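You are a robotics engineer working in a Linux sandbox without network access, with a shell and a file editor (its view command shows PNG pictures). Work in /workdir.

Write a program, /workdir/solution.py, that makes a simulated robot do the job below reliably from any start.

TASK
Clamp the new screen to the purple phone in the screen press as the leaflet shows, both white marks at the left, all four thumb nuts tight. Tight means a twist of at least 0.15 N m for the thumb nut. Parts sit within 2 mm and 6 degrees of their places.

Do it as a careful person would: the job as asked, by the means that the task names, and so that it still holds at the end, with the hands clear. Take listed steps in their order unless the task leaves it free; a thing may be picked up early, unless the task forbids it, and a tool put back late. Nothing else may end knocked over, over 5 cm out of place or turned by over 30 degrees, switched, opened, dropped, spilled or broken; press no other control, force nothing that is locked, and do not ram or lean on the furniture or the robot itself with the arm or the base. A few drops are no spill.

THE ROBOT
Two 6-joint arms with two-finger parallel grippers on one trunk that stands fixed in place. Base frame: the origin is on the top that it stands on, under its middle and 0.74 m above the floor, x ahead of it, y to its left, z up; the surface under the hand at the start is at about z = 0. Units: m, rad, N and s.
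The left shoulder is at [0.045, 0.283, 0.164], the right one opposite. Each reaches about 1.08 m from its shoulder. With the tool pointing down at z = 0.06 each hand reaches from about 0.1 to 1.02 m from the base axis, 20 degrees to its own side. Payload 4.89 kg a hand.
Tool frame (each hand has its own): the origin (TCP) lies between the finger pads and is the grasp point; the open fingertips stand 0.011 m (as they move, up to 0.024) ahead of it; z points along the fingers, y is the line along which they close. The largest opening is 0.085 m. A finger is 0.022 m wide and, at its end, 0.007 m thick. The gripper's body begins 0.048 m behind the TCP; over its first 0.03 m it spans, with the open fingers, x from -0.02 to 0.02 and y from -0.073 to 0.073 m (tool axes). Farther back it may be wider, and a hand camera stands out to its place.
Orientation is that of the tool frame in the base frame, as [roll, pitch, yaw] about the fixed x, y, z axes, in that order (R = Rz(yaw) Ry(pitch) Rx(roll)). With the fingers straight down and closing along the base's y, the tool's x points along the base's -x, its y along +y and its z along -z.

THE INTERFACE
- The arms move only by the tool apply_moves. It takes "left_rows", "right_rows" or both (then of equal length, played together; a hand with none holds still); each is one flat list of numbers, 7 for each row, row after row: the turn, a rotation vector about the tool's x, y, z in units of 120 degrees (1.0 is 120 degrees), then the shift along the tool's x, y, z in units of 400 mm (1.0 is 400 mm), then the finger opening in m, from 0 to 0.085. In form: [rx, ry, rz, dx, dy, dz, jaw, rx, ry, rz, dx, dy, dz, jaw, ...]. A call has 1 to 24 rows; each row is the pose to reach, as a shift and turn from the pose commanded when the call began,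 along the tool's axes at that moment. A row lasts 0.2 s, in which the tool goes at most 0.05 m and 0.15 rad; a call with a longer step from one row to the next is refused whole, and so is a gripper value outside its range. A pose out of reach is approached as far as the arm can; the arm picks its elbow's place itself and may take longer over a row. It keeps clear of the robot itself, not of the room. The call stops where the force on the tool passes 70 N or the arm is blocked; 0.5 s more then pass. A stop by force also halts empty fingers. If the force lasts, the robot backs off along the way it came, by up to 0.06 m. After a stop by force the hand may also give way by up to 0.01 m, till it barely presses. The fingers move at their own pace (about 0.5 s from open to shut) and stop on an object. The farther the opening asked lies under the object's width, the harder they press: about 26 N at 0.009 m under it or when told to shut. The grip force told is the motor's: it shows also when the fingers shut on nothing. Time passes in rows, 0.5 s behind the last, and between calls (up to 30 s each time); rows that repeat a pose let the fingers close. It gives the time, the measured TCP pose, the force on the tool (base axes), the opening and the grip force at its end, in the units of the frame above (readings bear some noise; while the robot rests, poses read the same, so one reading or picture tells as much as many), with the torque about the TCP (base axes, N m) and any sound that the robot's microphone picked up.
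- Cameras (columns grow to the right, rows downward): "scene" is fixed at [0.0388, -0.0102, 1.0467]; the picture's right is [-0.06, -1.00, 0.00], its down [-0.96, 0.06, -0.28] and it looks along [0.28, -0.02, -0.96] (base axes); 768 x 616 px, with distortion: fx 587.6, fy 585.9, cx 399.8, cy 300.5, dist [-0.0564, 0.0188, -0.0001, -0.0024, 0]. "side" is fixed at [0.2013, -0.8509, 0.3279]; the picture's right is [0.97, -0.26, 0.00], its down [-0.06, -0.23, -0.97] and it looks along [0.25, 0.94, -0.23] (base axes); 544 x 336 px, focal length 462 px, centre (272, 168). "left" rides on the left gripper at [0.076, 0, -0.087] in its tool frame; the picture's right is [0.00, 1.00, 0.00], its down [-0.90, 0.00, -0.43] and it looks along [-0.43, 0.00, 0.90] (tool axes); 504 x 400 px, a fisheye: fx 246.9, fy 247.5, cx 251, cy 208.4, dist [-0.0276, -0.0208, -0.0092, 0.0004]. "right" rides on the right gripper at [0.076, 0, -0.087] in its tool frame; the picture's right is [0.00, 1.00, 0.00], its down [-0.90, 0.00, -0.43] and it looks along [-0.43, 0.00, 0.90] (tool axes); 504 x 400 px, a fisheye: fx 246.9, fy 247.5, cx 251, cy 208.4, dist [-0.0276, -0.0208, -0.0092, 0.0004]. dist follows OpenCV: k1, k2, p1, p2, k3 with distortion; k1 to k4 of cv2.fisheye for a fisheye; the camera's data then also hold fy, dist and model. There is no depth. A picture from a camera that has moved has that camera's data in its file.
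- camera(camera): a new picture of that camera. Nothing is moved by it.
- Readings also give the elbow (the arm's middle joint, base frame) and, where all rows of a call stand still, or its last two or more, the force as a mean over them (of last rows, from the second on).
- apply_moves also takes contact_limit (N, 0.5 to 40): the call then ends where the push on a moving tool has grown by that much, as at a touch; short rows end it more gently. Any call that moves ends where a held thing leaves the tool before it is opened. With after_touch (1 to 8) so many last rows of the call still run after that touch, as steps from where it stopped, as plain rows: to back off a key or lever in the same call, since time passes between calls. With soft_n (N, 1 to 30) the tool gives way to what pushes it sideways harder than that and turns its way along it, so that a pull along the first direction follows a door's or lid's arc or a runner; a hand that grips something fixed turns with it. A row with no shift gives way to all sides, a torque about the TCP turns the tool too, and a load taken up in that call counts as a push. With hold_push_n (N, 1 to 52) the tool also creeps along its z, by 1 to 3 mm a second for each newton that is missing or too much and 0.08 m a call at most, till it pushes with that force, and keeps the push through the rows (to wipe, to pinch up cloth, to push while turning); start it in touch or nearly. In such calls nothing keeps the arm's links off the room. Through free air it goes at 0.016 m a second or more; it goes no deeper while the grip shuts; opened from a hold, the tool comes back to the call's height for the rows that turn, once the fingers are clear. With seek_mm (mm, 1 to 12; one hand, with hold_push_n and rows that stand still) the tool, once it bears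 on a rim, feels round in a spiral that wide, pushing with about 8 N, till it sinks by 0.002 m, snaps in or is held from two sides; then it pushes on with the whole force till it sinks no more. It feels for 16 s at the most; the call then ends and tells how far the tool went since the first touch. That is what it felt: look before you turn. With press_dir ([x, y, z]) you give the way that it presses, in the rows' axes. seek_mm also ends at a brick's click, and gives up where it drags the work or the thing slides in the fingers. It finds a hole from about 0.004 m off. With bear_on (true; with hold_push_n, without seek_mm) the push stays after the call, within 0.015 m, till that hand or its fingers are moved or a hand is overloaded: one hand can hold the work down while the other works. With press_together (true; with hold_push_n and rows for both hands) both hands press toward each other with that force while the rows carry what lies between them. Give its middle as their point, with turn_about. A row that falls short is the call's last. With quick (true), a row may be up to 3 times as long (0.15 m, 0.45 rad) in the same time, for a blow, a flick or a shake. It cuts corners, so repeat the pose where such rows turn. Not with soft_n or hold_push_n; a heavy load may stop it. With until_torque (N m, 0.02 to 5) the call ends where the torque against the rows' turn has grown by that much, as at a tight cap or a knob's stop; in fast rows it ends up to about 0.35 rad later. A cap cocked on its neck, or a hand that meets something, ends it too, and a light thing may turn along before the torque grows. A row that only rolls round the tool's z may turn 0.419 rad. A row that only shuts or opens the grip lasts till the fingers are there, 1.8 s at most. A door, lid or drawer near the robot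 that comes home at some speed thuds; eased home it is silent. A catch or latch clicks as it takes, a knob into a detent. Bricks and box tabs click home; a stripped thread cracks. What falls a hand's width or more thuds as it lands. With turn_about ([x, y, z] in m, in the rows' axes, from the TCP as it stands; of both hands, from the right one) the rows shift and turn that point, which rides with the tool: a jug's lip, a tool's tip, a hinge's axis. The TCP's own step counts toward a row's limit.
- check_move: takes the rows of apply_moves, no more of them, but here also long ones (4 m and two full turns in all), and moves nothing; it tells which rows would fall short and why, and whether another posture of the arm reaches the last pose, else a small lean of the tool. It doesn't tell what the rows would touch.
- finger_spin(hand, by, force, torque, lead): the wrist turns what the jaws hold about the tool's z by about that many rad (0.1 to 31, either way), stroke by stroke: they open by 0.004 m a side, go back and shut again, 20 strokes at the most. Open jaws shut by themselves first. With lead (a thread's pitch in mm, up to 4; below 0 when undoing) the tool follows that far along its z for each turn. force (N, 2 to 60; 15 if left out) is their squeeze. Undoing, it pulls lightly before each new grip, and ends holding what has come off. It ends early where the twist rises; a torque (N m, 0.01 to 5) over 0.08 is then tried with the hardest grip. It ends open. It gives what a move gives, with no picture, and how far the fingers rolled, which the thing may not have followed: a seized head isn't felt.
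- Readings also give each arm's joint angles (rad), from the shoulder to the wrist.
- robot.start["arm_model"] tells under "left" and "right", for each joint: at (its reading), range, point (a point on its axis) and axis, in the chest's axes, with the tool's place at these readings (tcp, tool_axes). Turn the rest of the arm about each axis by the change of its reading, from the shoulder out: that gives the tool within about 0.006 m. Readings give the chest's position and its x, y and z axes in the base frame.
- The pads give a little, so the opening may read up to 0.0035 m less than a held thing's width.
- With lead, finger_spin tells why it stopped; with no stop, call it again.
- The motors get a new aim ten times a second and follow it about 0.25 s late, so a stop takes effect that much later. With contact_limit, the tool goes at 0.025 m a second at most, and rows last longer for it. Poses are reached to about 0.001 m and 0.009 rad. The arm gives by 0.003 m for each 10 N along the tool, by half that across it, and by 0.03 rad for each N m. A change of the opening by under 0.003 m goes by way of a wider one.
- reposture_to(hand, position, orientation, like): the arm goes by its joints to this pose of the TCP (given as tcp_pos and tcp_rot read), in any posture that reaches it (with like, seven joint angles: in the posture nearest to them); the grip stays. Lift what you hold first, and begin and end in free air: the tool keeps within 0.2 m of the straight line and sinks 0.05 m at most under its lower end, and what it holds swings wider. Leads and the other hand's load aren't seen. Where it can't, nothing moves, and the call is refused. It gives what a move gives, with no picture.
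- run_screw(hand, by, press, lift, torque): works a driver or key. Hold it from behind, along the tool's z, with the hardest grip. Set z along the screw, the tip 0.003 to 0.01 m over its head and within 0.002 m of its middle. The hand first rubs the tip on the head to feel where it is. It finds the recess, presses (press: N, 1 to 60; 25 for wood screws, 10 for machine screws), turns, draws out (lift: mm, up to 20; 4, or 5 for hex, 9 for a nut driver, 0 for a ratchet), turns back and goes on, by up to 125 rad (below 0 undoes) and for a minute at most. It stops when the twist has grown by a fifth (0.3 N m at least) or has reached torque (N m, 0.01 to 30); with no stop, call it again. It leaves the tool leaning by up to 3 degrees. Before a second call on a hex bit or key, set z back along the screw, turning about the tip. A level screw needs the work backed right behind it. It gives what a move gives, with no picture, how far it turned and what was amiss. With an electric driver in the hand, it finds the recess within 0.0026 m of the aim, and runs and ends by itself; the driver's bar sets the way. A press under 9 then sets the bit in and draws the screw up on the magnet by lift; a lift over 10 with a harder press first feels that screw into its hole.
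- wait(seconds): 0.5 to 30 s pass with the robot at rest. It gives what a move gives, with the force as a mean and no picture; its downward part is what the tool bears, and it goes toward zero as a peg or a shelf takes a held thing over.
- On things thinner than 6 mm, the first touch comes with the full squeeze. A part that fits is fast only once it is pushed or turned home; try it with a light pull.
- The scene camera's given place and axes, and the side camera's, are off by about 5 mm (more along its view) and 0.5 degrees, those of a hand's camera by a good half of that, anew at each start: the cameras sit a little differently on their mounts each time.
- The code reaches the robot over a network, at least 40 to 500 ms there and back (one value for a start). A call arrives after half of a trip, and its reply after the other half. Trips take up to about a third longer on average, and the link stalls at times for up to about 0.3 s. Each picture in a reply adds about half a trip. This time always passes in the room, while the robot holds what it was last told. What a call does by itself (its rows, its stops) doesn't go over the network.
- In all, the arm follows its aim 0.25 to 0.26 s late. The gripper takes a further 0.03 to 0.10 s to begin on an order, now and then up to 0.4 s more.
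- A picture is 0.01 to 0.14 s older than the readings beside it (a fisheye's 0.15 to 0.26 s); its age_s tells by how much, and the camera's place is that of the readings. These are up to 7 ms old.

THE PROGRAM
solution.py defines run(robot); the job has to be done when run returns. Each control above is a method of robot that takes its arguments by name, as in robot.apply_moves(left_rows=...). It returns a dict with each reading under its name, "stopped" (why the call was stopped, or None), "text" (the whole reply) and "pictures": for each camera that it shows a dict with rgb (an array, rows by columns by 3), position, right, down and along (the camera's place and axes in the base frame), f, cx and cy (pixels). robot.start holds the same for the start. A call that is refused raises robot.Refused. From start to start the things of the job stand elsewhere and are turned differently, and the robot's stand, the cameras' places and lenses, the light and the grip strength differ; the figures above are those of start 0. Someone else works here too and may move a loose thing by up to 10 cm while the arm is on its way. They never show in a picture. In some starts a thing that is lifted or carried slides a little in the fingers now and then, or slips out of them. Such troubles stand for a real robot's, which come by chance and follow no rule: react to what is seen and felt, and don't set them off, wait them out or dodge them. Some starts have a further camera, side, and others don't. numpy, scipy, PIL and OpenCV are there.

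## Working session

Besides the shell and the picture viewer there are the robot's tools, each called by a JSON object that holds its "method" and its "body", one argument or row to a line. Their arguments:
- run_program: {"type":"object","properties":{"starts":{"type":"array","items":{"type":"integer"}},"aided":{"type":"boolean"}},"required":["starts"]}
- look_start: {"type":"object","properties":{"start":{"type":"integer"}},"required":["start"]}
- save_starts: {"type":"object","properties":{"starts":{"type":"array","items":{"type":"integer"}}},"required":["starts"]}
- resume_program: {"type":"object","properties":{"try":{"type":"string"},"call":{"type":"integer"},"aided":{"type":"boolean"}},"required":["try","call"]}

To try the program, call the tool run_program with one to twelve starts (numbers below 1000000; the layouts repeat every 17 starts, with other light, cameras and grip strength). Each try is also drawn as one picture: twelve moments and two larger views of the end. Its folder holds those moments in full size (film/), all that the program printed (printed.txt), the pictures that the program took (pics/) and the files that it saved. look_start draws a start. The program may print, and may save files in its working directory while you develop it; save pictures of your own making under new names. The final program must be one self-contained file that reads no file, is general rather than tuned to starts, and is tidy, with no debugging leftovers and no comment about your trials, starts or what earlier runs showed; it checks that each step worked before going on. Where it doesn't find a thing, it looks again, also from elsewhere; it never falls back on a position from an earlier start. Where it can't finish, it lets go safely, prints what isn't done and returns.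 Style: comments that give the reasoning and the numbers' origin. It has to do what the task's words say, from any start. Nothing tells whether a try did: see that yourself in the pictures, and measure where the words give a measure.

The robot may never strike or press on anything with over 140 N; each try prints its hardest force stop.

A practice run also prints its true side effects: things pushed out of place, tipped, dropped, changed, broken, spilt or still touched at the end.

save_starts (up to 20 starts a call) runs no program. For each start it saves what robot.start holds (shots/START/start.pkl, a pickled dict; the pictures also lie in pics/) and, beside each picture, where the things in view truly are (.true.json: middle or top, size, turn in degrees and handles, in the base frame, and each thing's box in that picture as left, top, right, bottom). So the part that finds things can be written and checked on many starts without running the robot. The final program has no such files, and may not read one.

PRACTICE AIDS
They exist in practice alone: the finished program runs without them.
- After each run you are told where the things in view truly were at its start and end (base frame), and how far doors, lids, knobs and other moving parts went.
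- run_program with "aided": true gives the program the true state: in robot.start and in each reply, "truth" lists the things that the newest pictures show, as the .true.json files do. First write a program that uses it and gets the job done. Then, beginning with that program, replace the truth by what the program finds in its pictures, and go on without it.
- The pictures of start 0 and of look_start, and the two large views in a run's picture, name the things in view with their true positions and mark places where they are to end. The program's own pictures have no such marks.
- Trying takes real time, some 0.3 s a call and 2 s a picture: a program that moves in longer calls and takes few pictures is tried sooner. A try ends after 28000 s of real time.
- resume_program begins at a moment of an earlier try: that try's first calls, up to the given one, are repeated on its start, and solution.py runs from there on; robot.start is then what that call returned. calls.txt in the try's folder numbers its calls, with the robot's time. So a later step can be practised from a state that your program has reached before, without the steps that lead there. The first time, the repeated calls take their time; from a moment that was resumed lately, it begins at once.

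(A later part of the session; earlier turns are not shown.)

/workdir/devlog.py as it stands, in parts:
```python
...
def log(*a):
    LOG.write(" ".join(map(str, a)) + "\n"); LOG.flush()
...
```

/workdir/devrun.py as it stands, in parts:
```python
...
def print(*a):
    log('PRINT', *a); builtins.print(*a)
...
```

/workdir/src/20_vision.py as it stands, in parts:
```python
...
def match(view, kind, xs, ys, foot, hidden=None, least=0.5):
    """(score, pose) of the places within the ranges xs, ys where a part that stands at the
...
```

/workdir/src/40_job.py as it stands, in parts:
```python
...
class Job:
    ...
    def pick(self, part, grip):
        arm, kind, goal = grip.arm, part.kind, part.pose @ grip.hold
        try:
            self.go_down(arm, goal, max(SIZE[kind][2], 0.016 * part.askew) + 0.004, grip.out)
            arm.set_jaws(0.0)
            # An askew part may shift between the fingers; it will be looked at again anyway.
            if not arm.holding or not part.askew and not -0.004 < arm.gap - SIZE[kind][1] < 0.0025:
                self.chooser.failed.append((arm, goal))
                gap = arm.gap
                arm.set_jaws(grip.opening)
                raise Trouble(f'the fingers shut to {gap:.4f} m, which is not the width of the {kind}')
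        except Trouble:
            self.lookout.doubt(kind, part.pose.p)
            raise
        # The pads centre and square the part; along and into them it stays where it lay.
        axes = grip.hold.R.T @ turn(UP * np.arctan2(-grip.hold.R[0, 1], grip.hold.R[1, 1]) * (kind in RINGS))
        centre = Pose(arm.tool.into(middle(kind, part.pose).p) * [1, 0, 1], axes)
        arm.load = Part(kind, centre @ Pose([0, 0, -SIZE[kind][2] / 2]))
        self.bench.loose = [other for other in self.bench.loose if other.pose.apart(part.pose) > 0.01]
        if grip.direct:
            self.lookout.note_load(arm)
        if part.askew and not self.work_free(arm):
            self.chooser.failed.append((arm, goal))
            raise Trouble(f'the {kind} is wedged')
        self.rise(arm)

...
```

```bash
cd /workdir && cat src/30_motion.py; cat devlog.py devrun.py cl.sh sm.sh
```

```text
# --------------------------------------------------------------------------------------
# Moving one arm
# --------------------------------------------------------------------------------------
OPEN = 0.085
CAMERA_AXIS = np.array([-0.43, 0.0, 0.9028])
CAMERA_MOUNT = Pose([0.0762, 0, -0.0867], np.array([[0, 1, 0], np.cross(CAMERA_AXIS, [0, 1, 0]), CAMERA_AXIS]).T)


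class Arm:
    def __init__(self, robot, side):
        self.robot, self.side, self.link = robot, side, Linkage(side)
        self.mount = CAMERA_MOUNT
        self.opening = OPEN                         # as last ordered
        self.out = UP                               # the way back from where it has gone down
        self.load = None                            # the held part, in the tool frame
        self.load_seen = None                       # its pose there as the camera gave it
        self.read(robot.start)

    def read(self, reply):
        position, angles, force, self.gap = [
            reply[f'{self.side}_{name}'] for name in ('tcp_pos', 'tcp_rot', 'wrist_force', 'finger_gap')]
        self.tool = Pose(position, Rotation.from_euler('xyz', angles).as_matrix())
        self.force = np.array(force)
        return reply

    @property
    def config(self):
        return self.link.config(self.tool)

    @property
    def holding(self):
        return self.gap > 0.004

    def play(self, poses, **options):
        """One row for each pose. Rows count from the measured pose, so each call also takes out
        what the joints' friction left over from the last one. Tells why it stopped, if it did."""
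        rows = []
        for pose in poses:
            step = self.tool.inverse() @ pose
            rows += [*turn_of(step.R) / np.radians(120), *step.p / 0.4, self.opening]
        rows = {self.side + '_rows': [float(value) for value in rows]}
        stopped = self.read(self.robot.apply_moves(**rows, **options))['stopped']
        if self.load and not self.holding:
            raise Trouble(f'the {self.load.kind} slipped out of the fingers')
        return stopped

    def slide(self, goal, stride=0.02, **options):
        """A short way in a straight line."""
        shift, spin = goal.p - self.tool.p, turn_of(self.tool.R.T @ goal.R)
        count = int(min(24, max(np.linalg.norm(shift) / stride, np.linalg.norm(spin) / 0.1) + 1))
        return self.play([Pose(self.tool.p + shift * s, self.tool.R @ turn(spin * s))
                          for s in np.arange(1, count + 1) / count], **options)

    def settle(self, goal, within=0.0007):
        """The joints stick, leaving up to 6 mm after a move; a few corrections leave under 1 mm."""
        for gain in (1.0, 0.8, 0.7, 0.6) + (0.8, 0.6) * 3 * (within < 0.0006):
            level = abs((self.tool.p - goal.p)[2]) < max(within, 0.001)
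            if level and self.tool.apart(goal) < within and np.abs(turn_of(self.tool.R.T @ goal.R)).max() < 0.01:
                break
            self.slide(self.towards(goal, gain))

    def towards(self, goal, gain=1.0):
        """The aim for a correction. The wrist's joints move in jumps of 0.009 rad, so asking
        for less than half of that would only make them hunt."""
        miss = self.tool.inverse() @ goal
        spin = turn_of(miss.R)
        return self.tool.nudged(gain * np.r_[miss.p, spin * (np.abs(spin) > 0.006)])

    def set_jaws(self, opening):
        self.opening = opening
        self.play([self.tool] * 2)

    def rest(self):
        """Half a second at rest, which outlasts a picture's age. Gives the mean force."""
        self.read(self.robot.wait(seconds=0.5))
        return self.force


# --------------------------------------------------------------------------------------
# Keeping clear of the room, the trunk and the other arm
# --------------------------------------------------------------------------------------
TRAVEL = 0.115                  # TCP height at which fingers and load clear the finished press
FLOOR = 0.074                   # nothing of the hand or its load dips under this on the way
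# The robot refuses poses whose balls come nearer than about this to its own links, its
# other arm and its trunk. The last margin covers the furniture's uncertain place.
OWN_GAP, ARM_GAP, TRUNK_GAP, ROOM_GAP = 0.040, 0.045, 0.012, 0.008
STRIDES = np.array([0.5, 1.0, 1.0, 0.2, 0.2, 0.06])  # what a change of configuration costs


def upright(roll):
    """Waypoints: configurations with the fingers down, to pass through or to wait in."""
    return corners(np.arange(-1.75, 2.0, 0.35), (0.16, 0.26, 0.38, 0.52), (0.22, 0.34, 0.48, 0.64),
                   [0], [np.pi / 2], [roll])


def carried(opening, load=None):
    """Balls round the hand and what it holds, in the tool frame."""
    if load is None:
        return hand_balls(opening)
    length, width, height = SIZE[load.kind]
    spots = load.pose.out(corners(np.linspace(-0.5, 0.5, 5) * (length - 0.008),
                                  np.array([-0.5, 0.5]) * (width - 0.008), [height / 2]))
    return np.vstack([hand_balls(opening), np.c_[spots, np.full(len(spots), 0.007)]])


class Planner:
    def __init__(self, bench, arms):
        self.bench, self.arms = bench, arms

    def other(self, arm):
        return self.arms[arm is self.arms[0]]

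    @staticmethod
    def hand(arm):
        return carried(arm.gap if arm.load else arm.opening, arm.load)

    def body(self, arm):
        centres, radii = arm.link.balls(arm.config, self.hand(arm))
        return centres[0], radii

    def margins(self, arm, configs, hand, both=False):
        """Per configuration, the room left beyond the margins: to the robot itself and to the
        furniture. Unless `both`, the other arm is taken to be out of the way, but for its foot."""
        configs = np.atleast_2d(configs)
        allowed = np.isfinite(configs).all(1)
        configs = np.nan_to_num(configs)
        centres, radii = arm.link.balls(configs, hand)
        others, other_radii = self.body(self.other(arm))
        count = None if both else Linkage.FOOT
        moving, outer, inner = slice(Linkage.FOOT, None), slice(Linkage.OUTER, None), slice(Linkage.INNER)
        links = slice(Linkage.INNER, -len(hand))
        own = [ball_gap(centres[:, outer], radii[outer], centres[:, inner], radii[inner]) - OWN_GAP,
               ball_gap(centres, radii, others[:count], other_radii[:count]) - ARM_GAP,
               ball_gap(centres, radii, TRUNK[:, :3], TRUNK[:, 3]) - TRUNK_GAP]
        room = [(box.distance(centres[:, moving]) - radii[moving]).min(1) - ROOM_GAP for box in self.bench.furniture]
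        room.append((centres[:, links, 2] - radii[links]).min(1) - FLOOR)
        return np.min(own, 0), np.where(allowed & arm.link.in_range(configs), np.min(room, 0), -1.0)

    def slack(self, arm, configs, hand, both=False):
        return np.minimum(*self.margins(arm, configs, hand, both))

    def cost(self, arm, poses, opening, gap=np.inf, load=None):
        """How awkward it is to work at these tool poses, where the hand has that gap to the low
        things; infinite if it can't be done. The weights make a close shave by 5 mm count as
        much as a lean of a radian or a long way round."""
        configs = np.array([arm.link.config(pose) for pose in poses])
        own, room = self.margins(arm, configs, carried(opening, load))
        # The robot guards against touching itself, so there a near miss is worth a last try.
        if min(room.min(), own.min() + 0.012, own[-1]) < 0:
            return np.inf
        slack = min(own.min(), room.min())
        across = (poses[0].p * arm.link.mirror)[1]              # into the other arm's half
        return (30 * max(0.025 - slack, 0) + 200 * (max(-slack, 0) + max(0.004 - gap, 0))
                + np.arccos(min(-poses[0].R[2, 2], 1)) + 3 * max(across - 0.12, 0)
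                + 0.4 * np.linalg.norm((configs[-1] - arm.config) * STRIDES))

    @staticmethod
    def line(arm, start, end):
        """Configurations along a straight line, a row apart: 0.04 m and 0.13 rad at most."""
        count = 1
        while True:
            configs = np.linspace(start, end, count + 1)
            places, axes = arm.link.frames(configs)[-2:]
            turns = np.arccos(np.clip(((axes[1:] * axes[:-1]).sum((1, 2)) - 1) / 2, -1, 1))
            excess = max(np.linalg.norm(np.diff(places, axis=0), axis=1).max() / 0.04, turns.max() / 0.13)
            if excess <= 1:
                return configs
            count = int(count * excess) + 1

    def passable(self, arm, start, end, hand, both):
        configs = self.line(arm, start, end)
        configs = np.linspace(start, end, 2 * len(configs) - 1)
        slack = self.slack(arm, configs, hand, both)
        places, axes = arm.link.frames(configs)[-2:]
        lowest = (places[:, 2:] + axes[:, 2] @ hand[:, :3].T - hand[:, 3]).min(1)
        # On its way the hand strays by some 8 mm, but a tight start or goal must be left or reached.
        return (slack.min() > min(0.012, slack[0], slack[-1]) - 0.002
                and lowest.min() > min(FLOOR, lowest[0] - 0.002))

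    def route(self, arm, goal, both):
        """Configurations to pass on the way to the configuration `goal`, or None. The shortest
        way in hops between waypoints is checked, a blocked hop struck out, and so on."""
        start, hand = arm.config, self.hand(arm)
        if self.slack(arm, goal, hand, both)[0] < 0:
            return None
        if self.passable(arm, start, goal, hand, both):
            return [start, goal]
        near = corners((-0.2, 0, 0.2), (-0.07, 0, 0.07), (0, 0.08), [0], [0], [0])
        nodes = np.vstack([start + near, goal + near, upright(start[5]), upright(goal[5])])
        nodes = np.vstack([start, goal, nodes[self.slack(arm, nodes, hand, both) > 0.015]])
        lengths = np.linalg.norm((nodes[:, None] - nodes) * STRIDES, axis=-1)
        lengths += 3 * lengths ** 2 + 0.04
        verdicts = {(0, 1): False}

        def clear(i, j):
            if (i, j) not in verdicts:
                verdicts[i, j] = self.passable(arm, nodes[i], nodes[j], hand, both)
            return verdicts[i, j]

        for _ in range(120):
            total, before = dijkstra(lengths, indices=0, return_predecessors=True)
            if np.isinf(total[1]):
                break
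            path = [1]
            while path[0]:
                path.insert(0, before[path[0]])
            blocked = next((hop for hop in zip(path, path[1:]) if not clear(*hop)), None)
            if blocked is None:
                short = [0]
                while short[-1] != 1:
                    short.append(next(j for j in path[::-1] if j != short[-1] and clear(short[-1], j)))
                return nodes[short]
            lengths[blocked] = 0
        return None

    def follow(self, arm, route):
        """Leg by leg, so that the motors' lag cuts no corner."""
        for end in route[1:]:
            while True:
                configs = self.line(arm, arm.config, end)[1:]
                poses = [arm.link.pose(config) for config in configs[:22]]     # under half a turn a call
                stopped = arm.play(poses)
                if stopped or np.linalg.norm(arm.tool.p - poses[-1].p) > 0.02:
                    raise Trouble(f'the {arm.side} arm fell short on its way ({stopped or "out of reach"})')
                if len(configs) <= 22:
                    break

    def refuges(self, arm, centres, radii):
        """Up to four waypoints well away from these balls, best first; none if the arm is so
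        already. Its shoulder can't get far, so there a small gap has to do."""
        hand = self.hand(arm)
        spots = upright(arm.config[5])
        spots = np.vstack([arm.config, spots[self.slack(arm, spots, hand) > 0.02]])
        own, own_radii = arm.link.balls(spots, hand)
        inner, outer = slice(Linkage.FOOT, Linkage.INNER), slice(Linkage.INNER, None)
        near, far = np.array([[ball_gap(balls[None, some], own_radii[some], centres, radii)[0]
                               for some in (inner, outer)] for balls in own]).T
        if near[0] > 0.065 and far[0] > 0.09:
            return []
        merit = (np.minimum(far, 0.22) + 8 * np.minimum(np.minimum(near, far), 0.07)
                 - 0.12 * np.linalg.norm((spots - spots[0]) * STRIDES, axis=1))
        return [spots[k] for k in np.argsort(-merit)[:4] if merit[k] > merit[0] + 0.01]

    def stand_aside(self, arm, centres, radii):
        """Take an arm away from these balls. False if all ways are blocked."""
        spots = self.refuges(arm, centres, radii)
        for spot in spots:
            route = self.route(arm, spot, True)
            if route is not None:
                self.follow(arm, route)
                return True
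        return not spots

    def swept(self, arm, route, then=()):
        """The balls of an arm all along a route and at some further tool poses."""
        configs = [np.linspace(a, b, 4)[1:] for a, b in zip(route, route[1:])] + [arm.link.config(p) for p in then]
        centres, radii = arm.link.balls(np.vstack(configs), self.hand(arm))
        return centres.reshape(-1, 3), np.tile(radii, len(centres))

    def travel(self, arm, pose, then=()):
        """Take an arm to a tool pose, after clearing the other from its way and from the
        poses that it will work at `then`."""
        goal, other = arm.link.config(pose), self.other(arm)
        route = self.route(arm, goal, False)
        if route is not None:
            needed = self.swept(arm, route, then)
            if not self.stand_aside(other, *needed):        # then this arm has to give way first
                self.stand_aside(arm, *self.swept(other, [other.config, self.refuges(other, *needed)[0]]))
                self.stand_aside(other, *needed)
            route = self.route(arm, goal, True)
        if route is None:
            raise Trouble(f'no clear way for the {arm.side} arm')
        self.follow(arm, route)


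# ---- development only ----
import pickle, time
np.set_printoptions(precision=4, suppress=True, linewidth=220)
LOG = open('log.txt', 'w')
def log(*a):
    LOG.write(" ".join(map(str, a)) + "\n"); LOG.flush()
class Spy:
    """Logs every call; keeps the pictures with their readings."""
    def __init__(s, robot):
        s._r = robot; s.start = robot.start; s.Refused = robot.Refused; s.last = robot.start; s.n = 0; s.pics = []; s.truth = robot.start.get('truth')
    def __getattr__(s, name):
        f = getattr(s._r, name)
        def call(**k):
            s.n += 1
            try:
                o = f(**k)
            except s.Refused as e:
                log(f'#{s.n} {name} REFUSED {e}'); raise
            opts = {a: b for a, b in k.items() if not a.endswith('_rows')}
            if name == 'camera':
                s.pics.append((s.n, k['camera'], {a: b for a, b in s.last.items() if a not in ('pictures', 'truth')}, o['pictures'][k['camera']], o.get('truth')))
                s.truth = o.get('truth')
                log(f'#{s.n} camera {k["camera"]} pic {len(s.pics) - 1}')
                return o
            if 'left_tcp_pos' not in o:
                log(f'#{s.n} {name} {o["text"][:200]}'); return o
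            s.last = o
            h = k.get('hand') or ('left' if 'left_rows' in k else 'right' if 'right_rows' in k else s.__dict__.get('h', 'left')); s.h = h
            rows = k.get(h + '_rows', [])
            extra = {a: b for a, b in o.items() if not a.startswith(('left_', 'right_', 'chest')) and a not in ('t', 'text', 'pictures', 'truth', 'stopped')}
            log(f'#{s.n} t={o["t"]:.1f} {name[:5]} {h[0]} n={len(rows) // 7} {opts or ""} p={np.round(np.array(o[h + "_tcp_pos"]) * 1000, 1).tolist()} r={o[h + "_tcp_rot"]} F={o[h + "_wrist_force"]} T={o[h + "_wrist_torque"]} gap={o[h + "_finger_gap"]} {o[h + "_finger_force"]} {o["stopped"] or ""} {extra or ""}')
            if name in ('finger_spin',): log('   TEXT', ' | '.join(l for l in o['text'].split('\n') if not l.startswith(('left_', 'right_', 'chest', 't:'))))
            return o
        return call
    def save(s):
        pickle.dump(s.pics, open('pics.pkl', 'wb'))


import builtins, traceback
NAMES = {'screen press': 'press', 'screenless phone': 'phone', 'new screen': 'screen', 'silicone pad': 'pad', 'pressure plate': 'plate', 'clamp bar': 'bar', 'rubber buffer': 'buffer', 'thumb nut': 'nut'}
SPY = None
def print(*a):
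    log('PRINT', *a); builtins.print(*a)
def fmt(p): return f'{np.round(p.p * 1000, 1).tolist()} {np.degrees(p.yaw):.1f} tilt {np.degrees(np.arccos(np.clip(p.R[2, 2], -1, 1))):.1f}'
def true(kind, p):
    c = [t for t in (SPY.truth or []) if NAMES.get(t['name']) == kind]
    if not c: return ''
    t = min(c, key=lambda t: np.hypot(*(t['centre'][:2] - p.p[:2])))
    q = np.r_[t['centre'][:2], t['foot_top_z'][0]] - p.p if kind == 'press' else t['centre'] - middle(kind, p).p
    return f"| true {np.round(q * 1000, 1).tolist()} yaw {t['yaw']} tilt {t['tilt']}"
_measure = measure
QUIET = [0]
def measure(views, kind, guess, spread=LYING, hidden=None, reaches=(8, 5, 3, 2, 2)):
    r = _measure(views, kind, guess, spread, hidden, reaches); d = guess.inverse() @ r[0]
    if not QUIET[0]: log(f'  measure {kind} {spread[0]} d={np.round(d.p * 1000, 1).tolist()} {np.round(turn_of(d.R) * 1000).tolist()} share {r[1]:.2f} at {fmt(r[0])}', true('screen' if kind == 'screen mark' else kind.split()[-1], r[0]))
    return r
_pin = pin_down
def pin_down(kind, views, rough, ground):
    QUIET[0] = 1; r = _pin(kind, views, rough, ground); QUIET[0] = 0
    log(f'  pin {kind} g={ground:.3f} {fmt(r[0])} share {r[1]:.2f} steady {r[2]}', true(kind, r[0])); return r
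_search = search
def search(kind, views, centre, radius):
    r = _search(kind, views, centre, radius); log(f'  search {kind} {np.round(centre[:2] * 1000)}', ' '.join(f'{np.round(middle(kind, p).p * 1000).astype(int).tolist()}{f:.2f}' for f, p in r[:6])); return r
_label = label_contrast
def label_contrast(view, press):
    r = _label(view, press); log(f'  label {r:.3f}'); return r
def traced(cls, name, show=lambda s, a, r: '', before=False):
    f = getattr(cls, name); static = isinstance(cls.__dict__[name], staticmethod)
    def g(s, *a, **k):
        if before: log(f'== {name}', show(s, a, None))
        t = time.process_time(); r = f(*a, **k) if static else f(s, *a, **k)
        if not before: log(f'  {name} ({time.process_time() - t:.1f}s)', show(s, a, r))
        return r
    setattr(cls, name, g)
traced(Job, 'fit', lambda s, a, r: a[0], True); traced(Job, 'recover', before=True); traced(Job, 'set_down', before=True); traced(Job, 'turn_press', lambda s, a, r: a[1], True); traced(Job, 'tighten', lambda s, a, r: f'{a[0].p[:2]} {a[1]}', True)
traced(Job, 'lower', lambda s, a, r: f'{r * 1000:.1f} miss {np.round(a[1].into((a[0].tool @ a[0].load.pose).p) * 1000, 1).tolist()}')
traced(Job, 'feel', lambda s, a, r: f'{r * 1000:.1f} miss {np.round(a[1].into((a[0].tool @ a[0].load.pose).p) * 1000, 1).tolist()}')
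traced(Job, 'spin', lambda s, a, r: f'{a[1:]} -> {r[0]:.2f} {r[1]}')
traced(Lookout, 'seated', lambda s, a, r: f'{a[1].kind} {np.round((r[0].p - a[1].pose.p) * 1000, 1).tolist()} share {r[1]:.2f}' + ' multi' * (len(a[0]) > 1))
_rec = Lookout.recognise; RECS = []
def recognise(s, kind, views, spot):
    b = s.bench; RECS.append(dict(kind=kind, pics=list(range(len(SPY.pics) - len(views), len(SPY.pics))), spot=spot, frame=b.frame.p, press=(b.press.p, b.press.R), sheet=(b.furniture[-1].centre.p, b.furniture[-1].centre.R), fitted=[(p.kind, p.pose.p, p.pose.R) for p in b.fitted]))
    pickle.dump(RECS, open('recs.pkl', 'wb')); return _rec(s, kind, views, spot)
Lookout.recognise = recognise
traced(Lookout, 'examine', lambda s, a, r: f'{a[0]} ' + (f'{fmt(r.pose)} askew {r.askew} {true(r.kind, r.pose)}' if r else 'none'))
traced(Bench, 'notice', lambda s, a, r: ' '.join(f'{p.kind}{np.round(p.pose.p[:2] * 1000).astype(int).tolist()}{p.score:.2f}' for p in s.loose if len(a) < 2 or a[1] is None or np.hypot(*(p.pose.p - a[1])[:2]) < 0.15))
def gfmt(part, r):
    if r.arm is None: return 'none'
    g = part.pose @ r.hold; u = g.R[2]
    return f'{part.kind} {r.cost:.2f} {r.arm.side} lean {np.arctan2(u[0], -u[2]):.2f} roll {-np.arcsin(u[1]):.2f} open {r.opening:.3f} at {np.round(g.into(middle(part.kind, part.pose).p) * 1000, 1)} direct {r.direct}'
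_picking = Chooser.picking
def picking(s, part, seats, leans=LEANS):
    t = time.process_time(); r = _picking(s, part, seats, leans)
    if len(leans) > 1: log(f'  picking ({time.process_time() - t:.1f}s)', gfmt(part, r))
    return r
Chooser.picking = picking
traced(Chooser, 'rescuing', lambda s, a, r: gfmt(a[0], r))
traced(Chooser, 'dragging', lambda s, a, r: f'{r[0].side} at {np.round(r[1].p * 1000)} lean {np.arccos(min(1, -r[1].R[2, 2])):.2f} by {np.round(r[2] * 1000)}' if r else 'none')
traced(Chooser, 'resting_place', lambda s, a, r: f'{fmt(r[0])} rest {fmt(r[1])}' if r[0] else 'none')
_cal = calibrate
def calibrate(arm, views, press):
    r = _cal(arm, views, press); d = CAMERA_MOUNT.inverse() @ arm.mount
    log(f'  CALIB {arm.side} {len(views)} share {r[1]:.2f} {fmt(r[0])} mount {np.round(d.p * 1000, 1)} {np.round(turn_of(d.R) * 1000, 1)}', true('press', r[0])); MOUNTS[arm.side] = (arm.mount.p, arm.mount.R); return r
MOUNTS = {}
if FAST:
    Job.run_down = lambda s, arm: s.let_go(arm)
    Job.tighten_all = lambda s: None
_run = run
def run(robot):
    global SPY
    SPY = Spy(robot); t0 = time.time()
    try:
        _run(SPY)
    except Exception:
        log(traceback.format_exc()); raise
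    finally:
        log('END real', time.time() - t0, 'cpu', time.process_time())
        try:
            robot.wait(seconds=0.5); T = robot.camera(camera='scene').get('truth') or []
            log('FINAL', [(NAMES[t['name']], t['centre'], t['yaw'], t['tilt']) for t in T if t['name'] in NAMES])
        except Exception as e: log('FINAL?', e)
        SPY.save(); pickle.dump(MOUNTS, open('mounts.pkl', 'wb'))
#!/bin/bash
sed -e "s/{'contact_limit': \([0-9]*\)}/cl\1/; s/{'seconds': 0.5}//; s/apply //; s/{\"[a-z]* joints allow[^}]*}//; s/stopped in row \([0-9]*\).*as was asked;.*/STOP\1/; s/n=0 //; s/, / /g; s/  */ /g" runs/$1/log.txt
#!/bin/bash
# one-line-per-part summary of a run
./cl.sh $1 | grep "^== fit\|^== set\|^== turn\|lower (\|feel (\|PRINT\|seated (\|spin (\|^END\|Error\|REFUSED\|INJECT\|examine (\|rescuing (\|dragging (" | grep -v multi | sed -e 's/ ([0-9.]*s)//; s/ miss \[\([^ ]*\) \([^ ]*\) [^]]*\]/(\1,\2)/; s/ share / s/; s/== fit /\n/; s/seated [a-z]* /v/; s/spin (\([0-9.]*\) \([0-9.]*\)) -> /@\2:/; s/ True/T/; s/ False/F/; s/PRINT Trouble:/!!/; s/lower /L/; s/feel /F/; s/END real \([0-9]*\).*/\nEND \1/; s/INJECT [a-z]*/ INJ/; s/examine [a-z]* /X/; s/rescuing [a-z]* /R/; s/== set_down/ SET/' | tr -d '\r' | awk 'BEGIN{ORS=""} /^$/{print "\n"; next} {print $0}'; echo
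```

```bash
cd /workdir && ./cl.sh 022_start2 | grep -n "" | sed -n '/== fit phone/,$p' | cut -c1-260 | head -90
```

```text
36:== fit phone
37: picking (0.1s) phone 0.30 right lean 0.00 roll -0.00 open 0.074 at [ 0. 0. 16.4] direct True
38:#22 t=96.0 l n=7 p=[543.4 288.3 404.7] r=[3.14 -0.002 1.525] F=[-0.5 -0.1 -0.5] T=[0.0 0.01 0.01] gap=0.0849 0.1 
39:#23 t=98.5 r n=7 p=[288.2 180.2 112.8] r=[3.14 0.004 1.567] F=[-0.6 0.4 -0.1] T=[-0.03 -0.01 0.01] gap=0.0741 0.0 
40:#24 t=100.0 wait r p=[288.5 179.9 112.8] r=[3.14 0.002 1.569] F=[-0.7 -0.1 -0.1] T=[-0.02 -0.03 0.02] gap=0.0741 0.1 
41:#25 camera right pic 6
42: notice (2.0s) phone[289 184]0.96 screen[376 181]0.74 buffer[216 178]1.00
43: measure phone 0.01 d=[-1.5 -1.3 0.0] [-0.0 -0.0 -0.0] share 1.00 at [287.9 185.4 12.0] -90.0 tilt 0.0 | true [0.1 -0.4 -0.0] yaw -90.0 tilt 0
44: measure phone 0.01 d=[-0.0 -0.0 0.0] [-0.0 -0.0 -0.0] share 1.00 at [287.9 185.4 12.0] -90.0 tilt 0.0 | true [0.1 -0.4 -0.0] yaw -90.0 tilt 0
45: measure phone 0.01 d=[-4.0 0.0 0.0] [0.0 -0.0 -1.0] share 0.71 at [287.9 181.4 12.0] 89.9 tilt 0.0 | true [0.1 3.6 -0.0] yaw -90.0 tilt 0
46: picking (0.1s) phone 0.30 right lean -0.00 roll 0.00 open 0.074 at [ 0. -0. 16.4] direct True
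47:#26 t=104.2 r n=1 p=[288.3 185.4 115.3] r=[3.14 0.002 1.567] F=[0.4 0.1 -0.3] T=[0.02 0.02 0.0] gap=0.0741 0.1 
48:#27 t=108.2 r n=15 cl6 p=[286.4 186.8 44.4] r=[3.14 0.002 1.567] F=[0.4 -0.1 0.2] T=[-0.03 0.03 0.0] gap=0.0741 0.1 
49:#28 t=109.3 r n=1 p=[288.5 185.4 45.6] r=[3.14 0.002 1.567] F=[-0.4 -0.1 -0.1] T=[0.01 0.0 -0.01] gap=0.0741 0.1 
50:#29 t=111.1 r n=4 cl6 p=[288.3 185.6 33.1] r=[-3.135 0.001 1.578] F=[0.7 0.0 0.0] T=[0.01 0.03 0.03] gap=0.0741 0.0 
51:#30 t=112.7 r n=2 p=[288.3 185.6 33.4] r=[-3.133 0.001 1.578] F=[-0.1 -0.9 0.2] T=[-0.03 0.03 0.0] gap=0.0601 23.2 
52:#31 t=114.1 wait r p=[288.3 185.6 33.4] r=[-3.133 0.001 1.578] F=[-0.1 0.0 0.0] T=[-0.01 0.03 0.02] gap=0.0601 23.5 
53:#32 camera right pic 7
54: measure phone 0.002 d=[0.2 0.0 0.2] [1.0 7.0 -3.0] share 1.00 at [288.1 185.1 12.2] -89.8 tilt 0.6 | true [-0.2 -0.1 -0.2] yaw -90.0 tilt 0
55: measure phone 0.008 d=[0.1 0.0 0.4] [5.0 11.0 -6.0] share 1.00 at [288.2 185.3 12.4] -89.9 tilt 0.6 | true [-0.2 -0.2 -0.4] yaw -90.0 tilt 0
56:#33 t=116.5 r n=3 p=[288.3 186.2 44.8] r=[-3.135 -0.001 1.578] F=[0.0 0.2 0.0] T=[-0.01 -0.01 -0.03] gap=0.0601 23.6 
57:#34 t=118.3 r n=4 p=[287.4 184.3 114.8] r=[-3.135 0.001 1.578] F=[-0.6 0.5 -1.1] T=[-0.03 0.01 -0.03] gap=0.0601 23.6 
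58:#35 t=120.8 r n=7 p=[367.1 -36.9 116.4] r=[3.138 0.0 1.913] F=[0.7 -0.1 -0.8] T=[0.01 0.01 -0.01] gap=0.0601 23.6 
59:#36 t=122.7 r n=3 cl6 p=[364.6 -35.2 91.2] r=[3.14 0.002 1.911] F=[0.2 0.1 -0.8] T=[-0.02 0.01 -0.01] gap=0.0601 23.4 
60:#37 t=124.1 wait r p=[364.7 -35.2 91.4] r=[3.138 0.002 1.911] F=[0.7 -0.2 -0.6] T=[0.01 -0.03 0.01] gap=0.0601 23.5 
61:#38 camera right pic 8
62: measure phone 0.002 d=[-0.1 -0.0 0.1] [1.0 3.0 -2.0] share 1.00 at [364.9 -35.6 70.3] -70.8 tilt 0.5 | true [0.1 -0.4 -0.3] yaw -71.0 tilt 1
63: measure phone 0.008 d=[-0.2 0.0 0.3] [4.0 5.0 -3.0] share 0.99 at [364.9 -35.5 70.4] -70.9 tilt 0.8 | true [0.1 -0.5 -0.4] yaw -71.0 tilt 1
64: measure press 0.0015 d=[0.3 -0.4 -0.0] [0.0 -0.0 -3.0] share 0.85 at [365.9 -36.9 -0.0] -70.5 tilt 0.0 | true [0.1 0.9 0.0] yaw -70.0 tilt 0
65:#39 t=127.2 r n=4 cl6 p=[365.6 -38.1 62.1] r=[-3.136 -0.002 1.911] F=[-1.1 -0.2 -1.0] T=[-0.01 0.0 -0.01] gap=0.0601 23.4 
66:#40 t=128.7 wait r p=[365.6 -38.1 62.3] r=[-3.136 -0.002 1.911] F=[-0.7 -0.4 -1.8] T=[0.01 -0.02 -0.01] gap=0.0601 23.8 
67:#41 camera right pic 9
68: measure phone 0.002 d=[-0.1 -0.0 0.1] [1.0 3.0 -2.0] share 1.00 at [365.6 -38.4 41.2] -70.8 tilt 0.7 | true [0.4 0.5 -0.2] yaw -71.0 tilt 0
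69: measure phone 0.008 d=[-0.2 -0.0 0.3] [4.0 5.0 -3.0] share 1.00 at [365.6 -38.4 41.3] -70.9 tilt 0.8 | true [0.4 0.4 -0.3] yaw -71.0 tilt 0
70: measure press 0.0015 d=[0.4 0.4 -0.0] [-0.0 0.0 1.0] share 0.68 at [366.4 -37.1 -0.0] -70.4 tilt 0.0 | true [-0.4 1.1 0.0] yaw -70.0 tilt 0
71:#42 t=130.9 r n=1 cl6 p=[365.4 -36.1 56.3] r=[3.14 0.002 1.922] F=[0.6 -0.1 -1.2] T=[-0.01 0.01 0.01] gap=0.0601 23.9 
72:#43 t=132.0 r n=1 p=[366.9 -37.0 56.0] r=[3.14 0.0 1.911] F=[0.1 -1.0 -1.1] T=[0.0 0.01 -0.01] gap=0.0601 23.7 
73:#44 t=135.2 r n=23 {'soft_n': 1.5 'contact_limit': 9} p=[366.1 -36.4 49.9] r=[3.14 0.002 1.911] F=[-1.6 0.3 -0.6] T=[0.0 0.01 -0.01] gap=0.0601 23.9 STOP11
74: lower (0.0s) 14.5 miss [-0.5 0.0 14.5]
75:#45 t=153.9 r n=3 {'hold_push_n': 10 'seek_mm': 4 'press_dir': [0.0019999986666669333 -0.001592649731182057 0.9999967317307429]} p=[360.8 -36.5 33.7] r=[-3.136 0.007 1.958] F=[2.3 -9.0 4.9] T=[0.15 0.0 0.13] gap=0.0601 23.8 
76: feel (0.0s) -1.7 miss [-2.0 -5.1 -1.7]
77:#46 t=155.9 r n=2 p=[360.7 -36.5 33.7] r=[-3.136 0.007 1.958] F=[-0.1 -0.2 0.4] T=[-0.03 -0.01 0.02] gap=0.0743 0.1 
78:#47 t=157.5 r n=3 p=[360.7 -33.8 42.4] r=[-3.135 0.0 1.954] F=[-0.4 -0.2 -0.9] T=[-0.01 0.02 -0.02] gap=0.0743 0.1 
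79:#48 t=159.3 r n=4 p=[359.8 -35.4 115.8] r=[-3.137 0.007 1.953] F=[0.9 -0.2 -0.1] T=[-0.02 -0.02 0.02] gap=0.0743 0.0 
80:#49 t=160.8 wait r p=[359.8 -35.4 115.6] r=[-3.135 0.007 1.953] F=[0.5 0.0 1.5] T=[-0.01 -0.01 0.0] gap=0.0743 0.2 
81:#50 camera right pic 10
82: measure filled press 0.0015 d=[-1.1 -5.5 -0.0] [0.0 0.0 41.0] share 0.75 at [360.8 -37.9 -0.0] -68.1 tilt 0.0 | true [0.2 -0.1 0.0] yaw -68.0 tilt 0
83: measure phone 0.002 d=[-1.2 0.3 -0.0] [-0.0 0.0 0.0] share 1.00 at [360.6 -36.6 14.0] -68.1 tilt 0.0 | true [0.4 -0.4 0.0] yaw -68.0 tilt 0
84: seated (0.0s) phone [-1.2 0.3 -0.0] share 1.00
85: picking (0.0s) screen 0.30 right lean 0.00 roll -0.00 open 0.070 at [ 0. 0. 17.8] direct True
86:#51 t=167.1 r n=22 p=[375.3 181.6 113.8] r=[-3.14 -0.002 -1.569] F=[0.0 0.2 0.0] T=[0.02 0.02 0.0] gap=0.0703 0.1 
87:#52 t=168.6 wait r p=[375.4 181.5 114.0] r=[-3.14 0.0 -1.571] F=[-0.1 0.5 0.5] T=[0.0 0.01 -0.01] gap=0.0703 0.1 
88:#53 camera right pic 11
89: notice (1.8s) screen[381 189]0.88
90: measure screen 0.01 d=[-3.6 -0.7 -0.0] [-0.0 0.0 1.0] share 0.99 at [382.1 185.5 12.0] 90.1 tilt 0.0 | true [-0.1 -0.5 0.0] yaw -90.0 tilt 0
91: measure screen mark 0.001 d=[0.1 -0.5 0.0] [0.0 0.0 0.0] share 0.41 at [382.5 185.5 12.0] 90.1 tilt 0.0 | true [-0.5 -0.5 0.0] yaw -90.0 tilt 0
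92: measure screen mark 0.001 d=[0.4 0.1 -0.0] [-0.0 -0.0 -0.0] share 1.00 at [382.2 185.1 12.0] -89.9 tilt 0.0 | true [-0.2 -0.1 0.0] yaw -90.0 tilt 0
93: picking (0.1s) screen 0.30 right lean 0.00 roll 0.00 open 0.070 at [ 0. 0. 17.8] direct True
94:#54 t=172.6 r n=1 p=[382.2 185.4 115.0] r=[-3.14 -0.002 -1.571] F=[-0.2 0.0 0.9] T=[-0.02 0.01 -0.01] gap=0.0703 0.1 
95:#55 t=176.7 r n=16 cl6 p=[383.4 184.7 38.5] r=[-3.14 -0.002 -1.562] F=[0.6 0.1 -0.6] T=[-0.01 0.0 0.01] gap=0.0703 0.0 
96:#56 t=177.9 r n=1 p=[381.9 185.8 36.1] r=[-3.14 -0.002 -1.573] F=[0.1 -0.8 -0.1] T=[-0.01 -0.01 -0.01] gap=0.0703 0.0 
97:#57 t=179.3 r n=2 cl6 p=[382.7 184.5 30.3] r=[3.136 0.005 -1.571] F=[-0.2 -0.6 0.5] T=[0.03 0.0 0.01] gap=0.0703 0.1 
98:#58 t=180.5 r n=1 p=[381.8 185.7 31.7] r=[3.138 0.003 -1.571] F=[0.1 0.8 0.1] T=[0.0 0.04 -0.01] gap=0.0703 0.2 
99:#59 t=182.5 r n=2 p=[384.8 186.0 38.7] r=[-3.123 0.007 -1.573] F=[2.4 -0.5 15.2] T=[-0.13 -0.54 -0.01] gap=0.0284 23.6 
100:#60 t=184.7 r n=2 p=[385.2 185.5 38.2] r=[-3.124 0.007 -1.572] F=[0.0 -0.2 0.2] T=[0.0 0.0 -0.03] gap=0.07 0.1 
101:Traceback (most recent call last):
102: File "solution.py" line 2408 in run
103: _run(SPY)
104: ~~~~^^^^^
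105: File "solution.py" line 2475 in _run
106: part grip = job.reach_for('screen'); job.pick(part grip); arm = grip.arm
107: ~~~~~~~~^^^^^^^^^^^^
108: File "solution.py" line 2079 in pick
109: raise Trouble(f'the fingers shut to {gap:.4f} m which is not the width of the {kind}')
110:<run_path>.Trouble: the fingers shut to 0.0284 m which is not the width of the screen
111:
112:END real 251.85639834403992 cpu 56.888639143
113:FINAL [('press' [0.361 -0.038 0.032] -68.0 0) ('phone' [0.361 -0.037 0.018] -68.0 0) ('screen' [0.395 0.186 0.013] -90.0 0) ('pad' [0.286 -0.283 0.014] -90.0 0) ('plate' [0.379 -0.278 0.016] -88.0 0) ('bar' [0.159 0.016 0.005] -84.0 0) ('bar' [0.06 -0.159 
```

```bash
cd /workdir && cat drops.py | head -30; for d in runs/01[5-9]_start* runs/02*_start*; do echo -n "$d: "; grep -c "INJECT" $d/log.txt | tr '\n' ' '; grep -h "slipped out\|no longer held\|left the tool\|not the width" $d/log.txt | grep PRINT | sed 's/PRINT Trouble: the //; s/ slipped out of the fingers//; s/fingers shut to/SHUT/; s/ m, which is not the width of the//' | tr '\n' ';'; echo; done
```

```text
import re,ast
exec(open('/workdir/rp.py').read())
def drops(prefix='019'):
    out=[]
    for d in sorted(glob.glob(f'/workdir/runs/{prefix}*')):
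        for l in open(d+'/log.txt'):
            m=re.match(r'DROP (\w+) (\d+) (\d+) (\[.*?\]) press (\[.*?\]) (\S+) tilt \S+ fitted (\d) (.*)',l)
            if m and m[8]!='[]':
                c,yaw,tilt,ft=ast.literal_eval(m[8])
                out.append(dict(run=d.split('/')[-1],kind=m[1],first=int(m[2]),n=int(m[3]),spot=np.r_[ast.literal_eval(m[4]),0],press=Pose.flat(*np.array(ast.literal_eval(m[5]))/1000,np.radians(float(m[6]))),k=int(m[7]),c=np.array(c),yaw=yaw,tilt=tilt))
    return out
_R={}
def views_of(d):
    if d['run'] not in _R: _R.clear(); _R[d['run']]=Run(d['run'])
    return [_R[d['run']].view(d['first']+i) for i in range(d['n'])]
def crop(v,c,h=30,sc=4,gamma=0.6):
    im=np.uint8(np.clip(255*(v.rgb[:,:,::-1]/255)**gamma,0,255)); p=np.int32(v.project(c)); im=cv2.copyMakeBorder(im,600,600,600,600,0); p=np.clip(p,-500,1000)+600
    return cv2.resize(im[p[1]-h:p[1]+h,p[0]-h:p[0]+h],None,fx=sc,fy=sc,interpolation=cv2.INTER_CUBIC)
runs/015_start0: 0 
runs/015_start6: 0 plate;SHUT 0.0000 nut;nut;SHUT 0.0140 nut;SHUT 0.0143 nut;
runs/016_start0: 0 
runs/017_start0: 0 
runs/018_start1: 0 pad;
runs/018_start14: 0 phone;
runs/018_start2: 0 
runs/018_start3: 0 pad;
runs/018_start4: 0 SHUT 0.0000 nut;
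runs/018_start7: 0 plate;buffer;
runs/019_start10: 0 
runs/019_start11: 0 
runs/019_start12: 0 SHUT 0.0098 bar;
runs/019_start13: 0 pad;
runs/019_start5: 0 SHUT 0.0001 nut;
runs/019_start9: 0 bar;
runs/020_start5: 8 phone;screen;pad;pad;plate;bar;buffer;nut;nut;
runs/020_start9: 8 phone;screen;pad;plate;bar;buffer;nut;nut;SHUT 0.0000 nut;SHUT 0.0001 nut;SHUT 0.0001 nut;SHUT 0.0001 nut;
runs/021_start10: 1 phone;SHUT 0.0002 screen;SHUT 0.0003 screen;SHUT 0.0002 screen;
runs/021_start11: 3 phone;screen;SHUT 0.0000 screen;screen;SHUT 0.0000 screen;SHUT 0.0359 screen;SHUT 0.0000 screen;SHUT 0.0000 screen;
runs/021_start12: 4 phone;screen;SHUT 0.0003 screen;SHUT 0.0003 screen;SHUT 0.0001 screen;screen;screen;screen;
runs/021_start13: 2 phone;screen;
runs/021_start14: 1 screen;SHUT 0.0000 bar;
runs/021_start15: 3 phone;screen;SHUT 0.0350 screen;screen;SHUT 0.0238 screen;screen;
runs/022_start11: 1 
runs/022_start12: 1 
runs/022_start15: 1 
runs/022_start2: 0 
```

```bash
cd /workdir && cat > tmp/padgrip.py <<'E'
import re,glob
for d in sorted(glob.glob('runs/01[5-9]*')+glob.glob('runs/02*')):
    kind=None; prev=None; held=False
    for l in open(d+'/log.txt'):
        m=re.match(r'== fit (\w+)',l)
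        if m: kind=m[1]
        m=re.match(r'#(\d+) t=\S+ apply (\w) n=(\d+).*p=\[(.*?)\] r=\[(.*?)\] F=\[(.*?)\].*gap=(\S+) (\S+) ?(.*)',l)
        if not m: continue
        z=float(m[4].split(',')[2]); gap=float(m[7]); f=float(m[8])
        if kind in('pad','screen') and f>8 and prev and prev[2]<3 and m[3]=='2' and z<45: print(d[5:],kind,'z',prev[0],'->',z,'gap',gap,f,'Fz',m[6].split(',')[2],end=' | ')
        if kind in('pad','screen') and prev and prev[1]>0.05 and prev[2]>8 and gap<0.03: print('LOST at z',z,m[9][:60],end=' | ')
        prev=(z,gap,f)
    print()
E
python3 tmp/padgrip.py | cut -c1-700
```

```text
015_start0 screen z 30.8 -> 30.9 gap 0.0558 26.0 Fz  -0.4 | 015_start0 pad z 31.2 -> 31.4 gap 0.0597 26.1 Fz  2.3 | 
015_start6 screen z 31.2 -> 31.7 gap 0.0561 23.8 Fz  2.8 | 015_start6 pad z 30.5 -> 30.7 gap 0.0597 23.8 Fz  0.0 | 


018_start1 screen z 31.6 -> 32.0 gap 0.0559 29.0 Fz  2.9 | 018_start1 pad z 30.7 -> 30.7 gap 0.0592 28.6 Fz  0.6 | LOST at z 113.9 stopped in row 8 (left hand): the held thing left the tool;  | 

018_start2 screen z 30.7 -> 30.8 gap 0.0559 23.5 Fz  0.3 | 018_start2 pad z 30.7 -> 30.5 gap 0.0592 23.7 Fz  -0.9 | 
018_start3 screen z 30.3 -> 30.7 gap 0.0556 40.4 Fz  0.0 | 018_start3 pad z 30.8 -> 31.0 gap 0.0594 40.9 Fz  0.5 | 018_start3 pad z 37.0 -> 37.3 gap 0.0593 40.5 Fz  0.0 | 
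018_start4 screen z 30.6 -> 30.8 gap 0.0556 26.1 Fz  0.0 | 018_start4 pad z 31.2 -> 31.2 gap 0.0592 25.6 Fz  2.8 | 
018_start7 screen z 30.5 -> 30.5 gap 0.056 21.7 Fz  -0.1 | 018_start7 pad z 31.3 -> 31.2 gap 0.0597 22.1 Fz  0.0 | 
019_start10 screen z 30.8 -> 30.9 gap 0.0561 31.2 Fz  -0.2 | 019_start10 pad z 31.2 -> 31.4 gap 0.0593 30.7 Fz  -0.1 | 019_start10 pad z 32.9 -> 32.7 gap 0.0591 31.1 Fz  0.2 | 019_start10 pad z 27.1 -> 27.2 gap 0.0247 30.5 Fz  0.6 | 019_start10 pad z 27.5 -> 27.3 gap 0.0166 31.2 Fz  0.4 | 019_start10 pad z 26.1 -> 26.1 gap 0.025 30.7 Fz  0.3 | 019_start10 pad z 26.6 -> 26.6 gap 0.018 31.1 Fz  0.3 | 019_start10 pad z 27.3 -> 27.3 gap 0.0249 30.9 Fz  1.0 | 019_start10 pad z 26.4 -> 26.4 gap 0.0182 30.6 Fz  -0.3 | 019_start10 pad z 27.0 -> 26.8 gap 0.0246 30.7 Fz  -0.2 | 019_start10 pad z 26.4 -> 26.4 gap 0.018 30.7 Fz  0.4 | 019_start10 pad z 27.3 -> 27.3 gap 0.0245 30.9 Fz  0.7 | 019_start10 
019_start11 screen z 30.0 -> 30.2 gap 0.0559 23.7 Fz  -0.3 | 019_start11 pad z 30.2 -> 30.5 gap 0.0597 24.1 Fz  0.4 | 019_start11 pad z 32.3 -> 32.2 gap 0.0595 23.1 Fz  0.2 | 019_start11 pad z 27.2 -> 27.0 gap 0.0245 24.0 Fz  -0.7 | 019_start11 pad z 26.3 -> 26.1 gap 0.0172 24.1 Fz  0.3 | 019_start11 pad z 26.7 -> 26.2 gap 0.0179 23.6 Fz  -0.5 | 019_start11 pad z 26.8 -> 26.7 gap 0.024 24.0 Fz  0.9 | 019_start11 pad z 26.3 -> 26.2 gap 0.0182 23.9 Fz  0.3 | 019_start11 pad z 26.1 -> 26.2 gap 0.0181 24.2 Fz  -0.7 | 019_start11 pad z 26.6 -> 26.5 gap 0.0244 23.8 Fz  0.0 | 019_start11 pad z 31.2 -> 31.3 gap 0.0178 24.2 Fz  0.7 | 019_start11 pad z 26.7 -> 26.8 gap 0.0183 23.9 Fz  -0.7 | 


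019_start5 screen z 30.6 -> 30.8 gap 0.056 39.4 Fz  -0.7 | 019_start5 screen z 30.9 -> 31.5 gap 0.0591 39.8 Fz  0.4 | 019_start5 screen z 26.4 -> 26.4 gap 0.0001 32.4 Fz  0.5 | 019_start5 screen z 26.7 -> 26.6 gap 0.0173 39.8 Fz  0.0 | 019_start5 screen z 27.3 -> 27.3 gap 0.0242 39.5 Fz  1.2 | 019_start5 screen z 28.4 -> 29.4 gap 0.0179 39.7 Fz  1.9 | 019_start5 screen z 26.7 -> 26.8 gap 0.0247 39.2 Fz  -0.1 | 019_start5 screen z 26.0 -> 26.0 gap 0.0169 39.7 Fz  -0.4 | 019_start5 screen z 27.4 -> 27.4 gap 0.0244 40.0 Fz  0.4 | 019_start5 screen z 26.1 -> 26.1 gap 0.018 40.0 Fz  -0.6 | 019_start5 screen z 27.2 -> 27.2 gap 0.0239 39.8 Fz  -1.2 | 019_start5 screen z 27.1 -> 27.1 gap 0.0169 39.6
019_start9 screen z 31.6 -> 32.0 gap 0.0559 31.9 Fz  0.5 | 019_start9 pad z 31.2 -> 31.4 gap 0.0593 31.8 Fz  0.2 | 019_start9 pad z 33.2 -> 33.5 gap 0.0595 31.8 Fz  -0.1 | 019_start9 pad z 27.6 -> 27.4 gap 0.0249 31.6 Fz  -0.7 | 019_start9 pad z 28.0 -> 28.1 gap 0.0165 32.0 Fz  0.3 | 019_start9 pad z 27.0 -> 27.1 gap 0.025 32.1 Fz  -0.3 | 019_start9 pad z 27.6 -> 27.6 gap 0.0179 32.3 Fz  0.3 | 019_start9 pad z 26.8 -> 27.0 gap 0.0243 31.5 Fz  0.6 | 019_start9 pad z 27.0 -> 27.0 gap 0.0169 32.3 Fz  0.6 | 019_start9 pad z 26.8 -> 26.6 gap 0.0245 31.7 Fz  -1.0 | 019_start9 pad z 26.0 -> 26.2 gap 0.018 31.7 Fz  1.0 | 019_start9 pad z 27.1 -> 27.1 gap 0.0248 32.3 Fz  0.2 | 019_start9 pad z 26.8 -
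020_start5 screen z 30.7 -> 31.2 gap 0.056 40.0 Fz  -0.6 | 020_start5 pad z 31.2 -> 31.1 gap 0.0594 39.6 Fz  -1.2 | 020_start5 pad z 27.8 -> 28.0 gap 0.0591 39.5 Fz  1.1 | LOST at z 113.4 stopped in row 10 (right hand): the held thing left the tool | 020_start5 pad z 18.8 -> 19.3 gap 0.0593 40.0 Fz  3.6 | 
020_start9 screen z 29.8 -> 30.0 gap 0.0559 31.7 Fz  0.8 | 020_start9 pad z 31.2 -> 31.6 gap 0.0596 31.8 Fz  0.5 | 020_start9 pad z 42.1 -> 42.5 gap 0.0596 31.8 Fz  -0.3 | 020_start9 pad z 19.1 -> 19.6 gap 0.0594 31.3 Fz  2.6 | 
021_start10 screen z 30.7 -> 30.9 gap 0.0557 30.8 Fz  0.0 | 021_start10 screen z 18.7 -> 20.9 gap 0.0559 26.9 Fz  8.6 | 021_start10 screen z 18.8 -> 25.7 gap 0.0002 20.9 Fz  15.0 | 021_start10 screen z 17.7 -> 25.8 gap 0.0003 20.9 Fz  15.8 | 021_start10 screen z 18.8 -> 25.7 gap 0.0002 21.0 Fz  12.7 | 
021_start11 screen z 30.9 -> 30.8 gap 0.0561 24.1 Fz  -0.2 | 021_start11 screen z 36.3 -> 36.7 gap 0.0557 24.6 Fz  0.6 | 021_start11 screen z 18.4 -> 25.7 gap 0.0 13.9 Fz  17.6 | 021_start11 screen z 21.3 -> 22.4 gap 0.056 24.2 Fz  3.8 | 021_start11 screen z 23.9 -> 25.0 gap 0.056 23.5 Fz  2.7 | 021_start11 screen z 18.4 -> 25.1 gap 0.0359 11.1 Fz  12.0 | 021_start11 screen z 19.4 -> 26.0 gap 0.0 13.4 Fz  19.1 | 021_start11 screen z 18.4 -> 25.7 gap 0.0 14.4 Fz  17.6 | 
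021_start12 screen z 30.2 -> 30.3 gap 0.0559 34.6 Fz  0.4 | 021_start12 screen z 26.7 -> 26.9 gap 0.0554 34.6 Fz  3.8 | 021_start12 screen z 19.0 -> 25.8 gap 0.0003 25.0 Fz  18.9 | 021_start12 screen z 18.1 -> 26.3 gap 0.0003 24.8 Fz  2.0 | 021_start12 screen z 18.2 -> 25.8 gap 0.0001 24.7 Fz  19.0 | 021_start12 screen z 18.3 -> 20.4 gap 0.0556 34.8 Fz  6.9 | 021_start12 screen z 25.2 -> 25.5 gap 0.0559 34.6 Fz  0.2 | 021_start12 screen z 19.1 -> 20.3 gap 0.0558 34.5 Fz  3.4 | 021_start12 screen z 28.2 -> 35.1 gap 0.0168 34.3 Fz  19.3 | 
021_start13 screen z 31.4 -> 31.4 gap 0.0558 35.9 Fz  1.4 | 
021_start14 screen z 31.0 -> 31.0 gap 0.056 19.1 Fz  0.0 | 021_start14 screen z 39.4 -> 39.6 gap 0.0556 19.9 Fz  -0.5 | 021_start14 screen z 18.6 -> 20.2 gap 0.0555 20.0 Fz  5.5 | 021_start14 pad z 31.4 -> 31.7 gap 0.0597 19.9 Fz  -0.3 | 
021_start15 screen z 30.7 -> 30.6 gap 0.0561 24.4 Fz  1.0 | 021_start15 screen z 34.0 -> 33.5 gap 0.0562 24.5 Fz  -0.1 | 021_start15 screen z 18.7 -> 25.0 gap 0.035 11.8 Fz  27.5 | 021_start15 screen z 17.9 -> 21.1 gap 0.0548 25.1 Fz  8.1 | LOST at z 26.0 stopped in row 4 (right hand): the held thing left the tool; | 021_start15 screen z 18.5 -> 20.1 gap 0.0559 24.5 Fz  7.3 | 
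```

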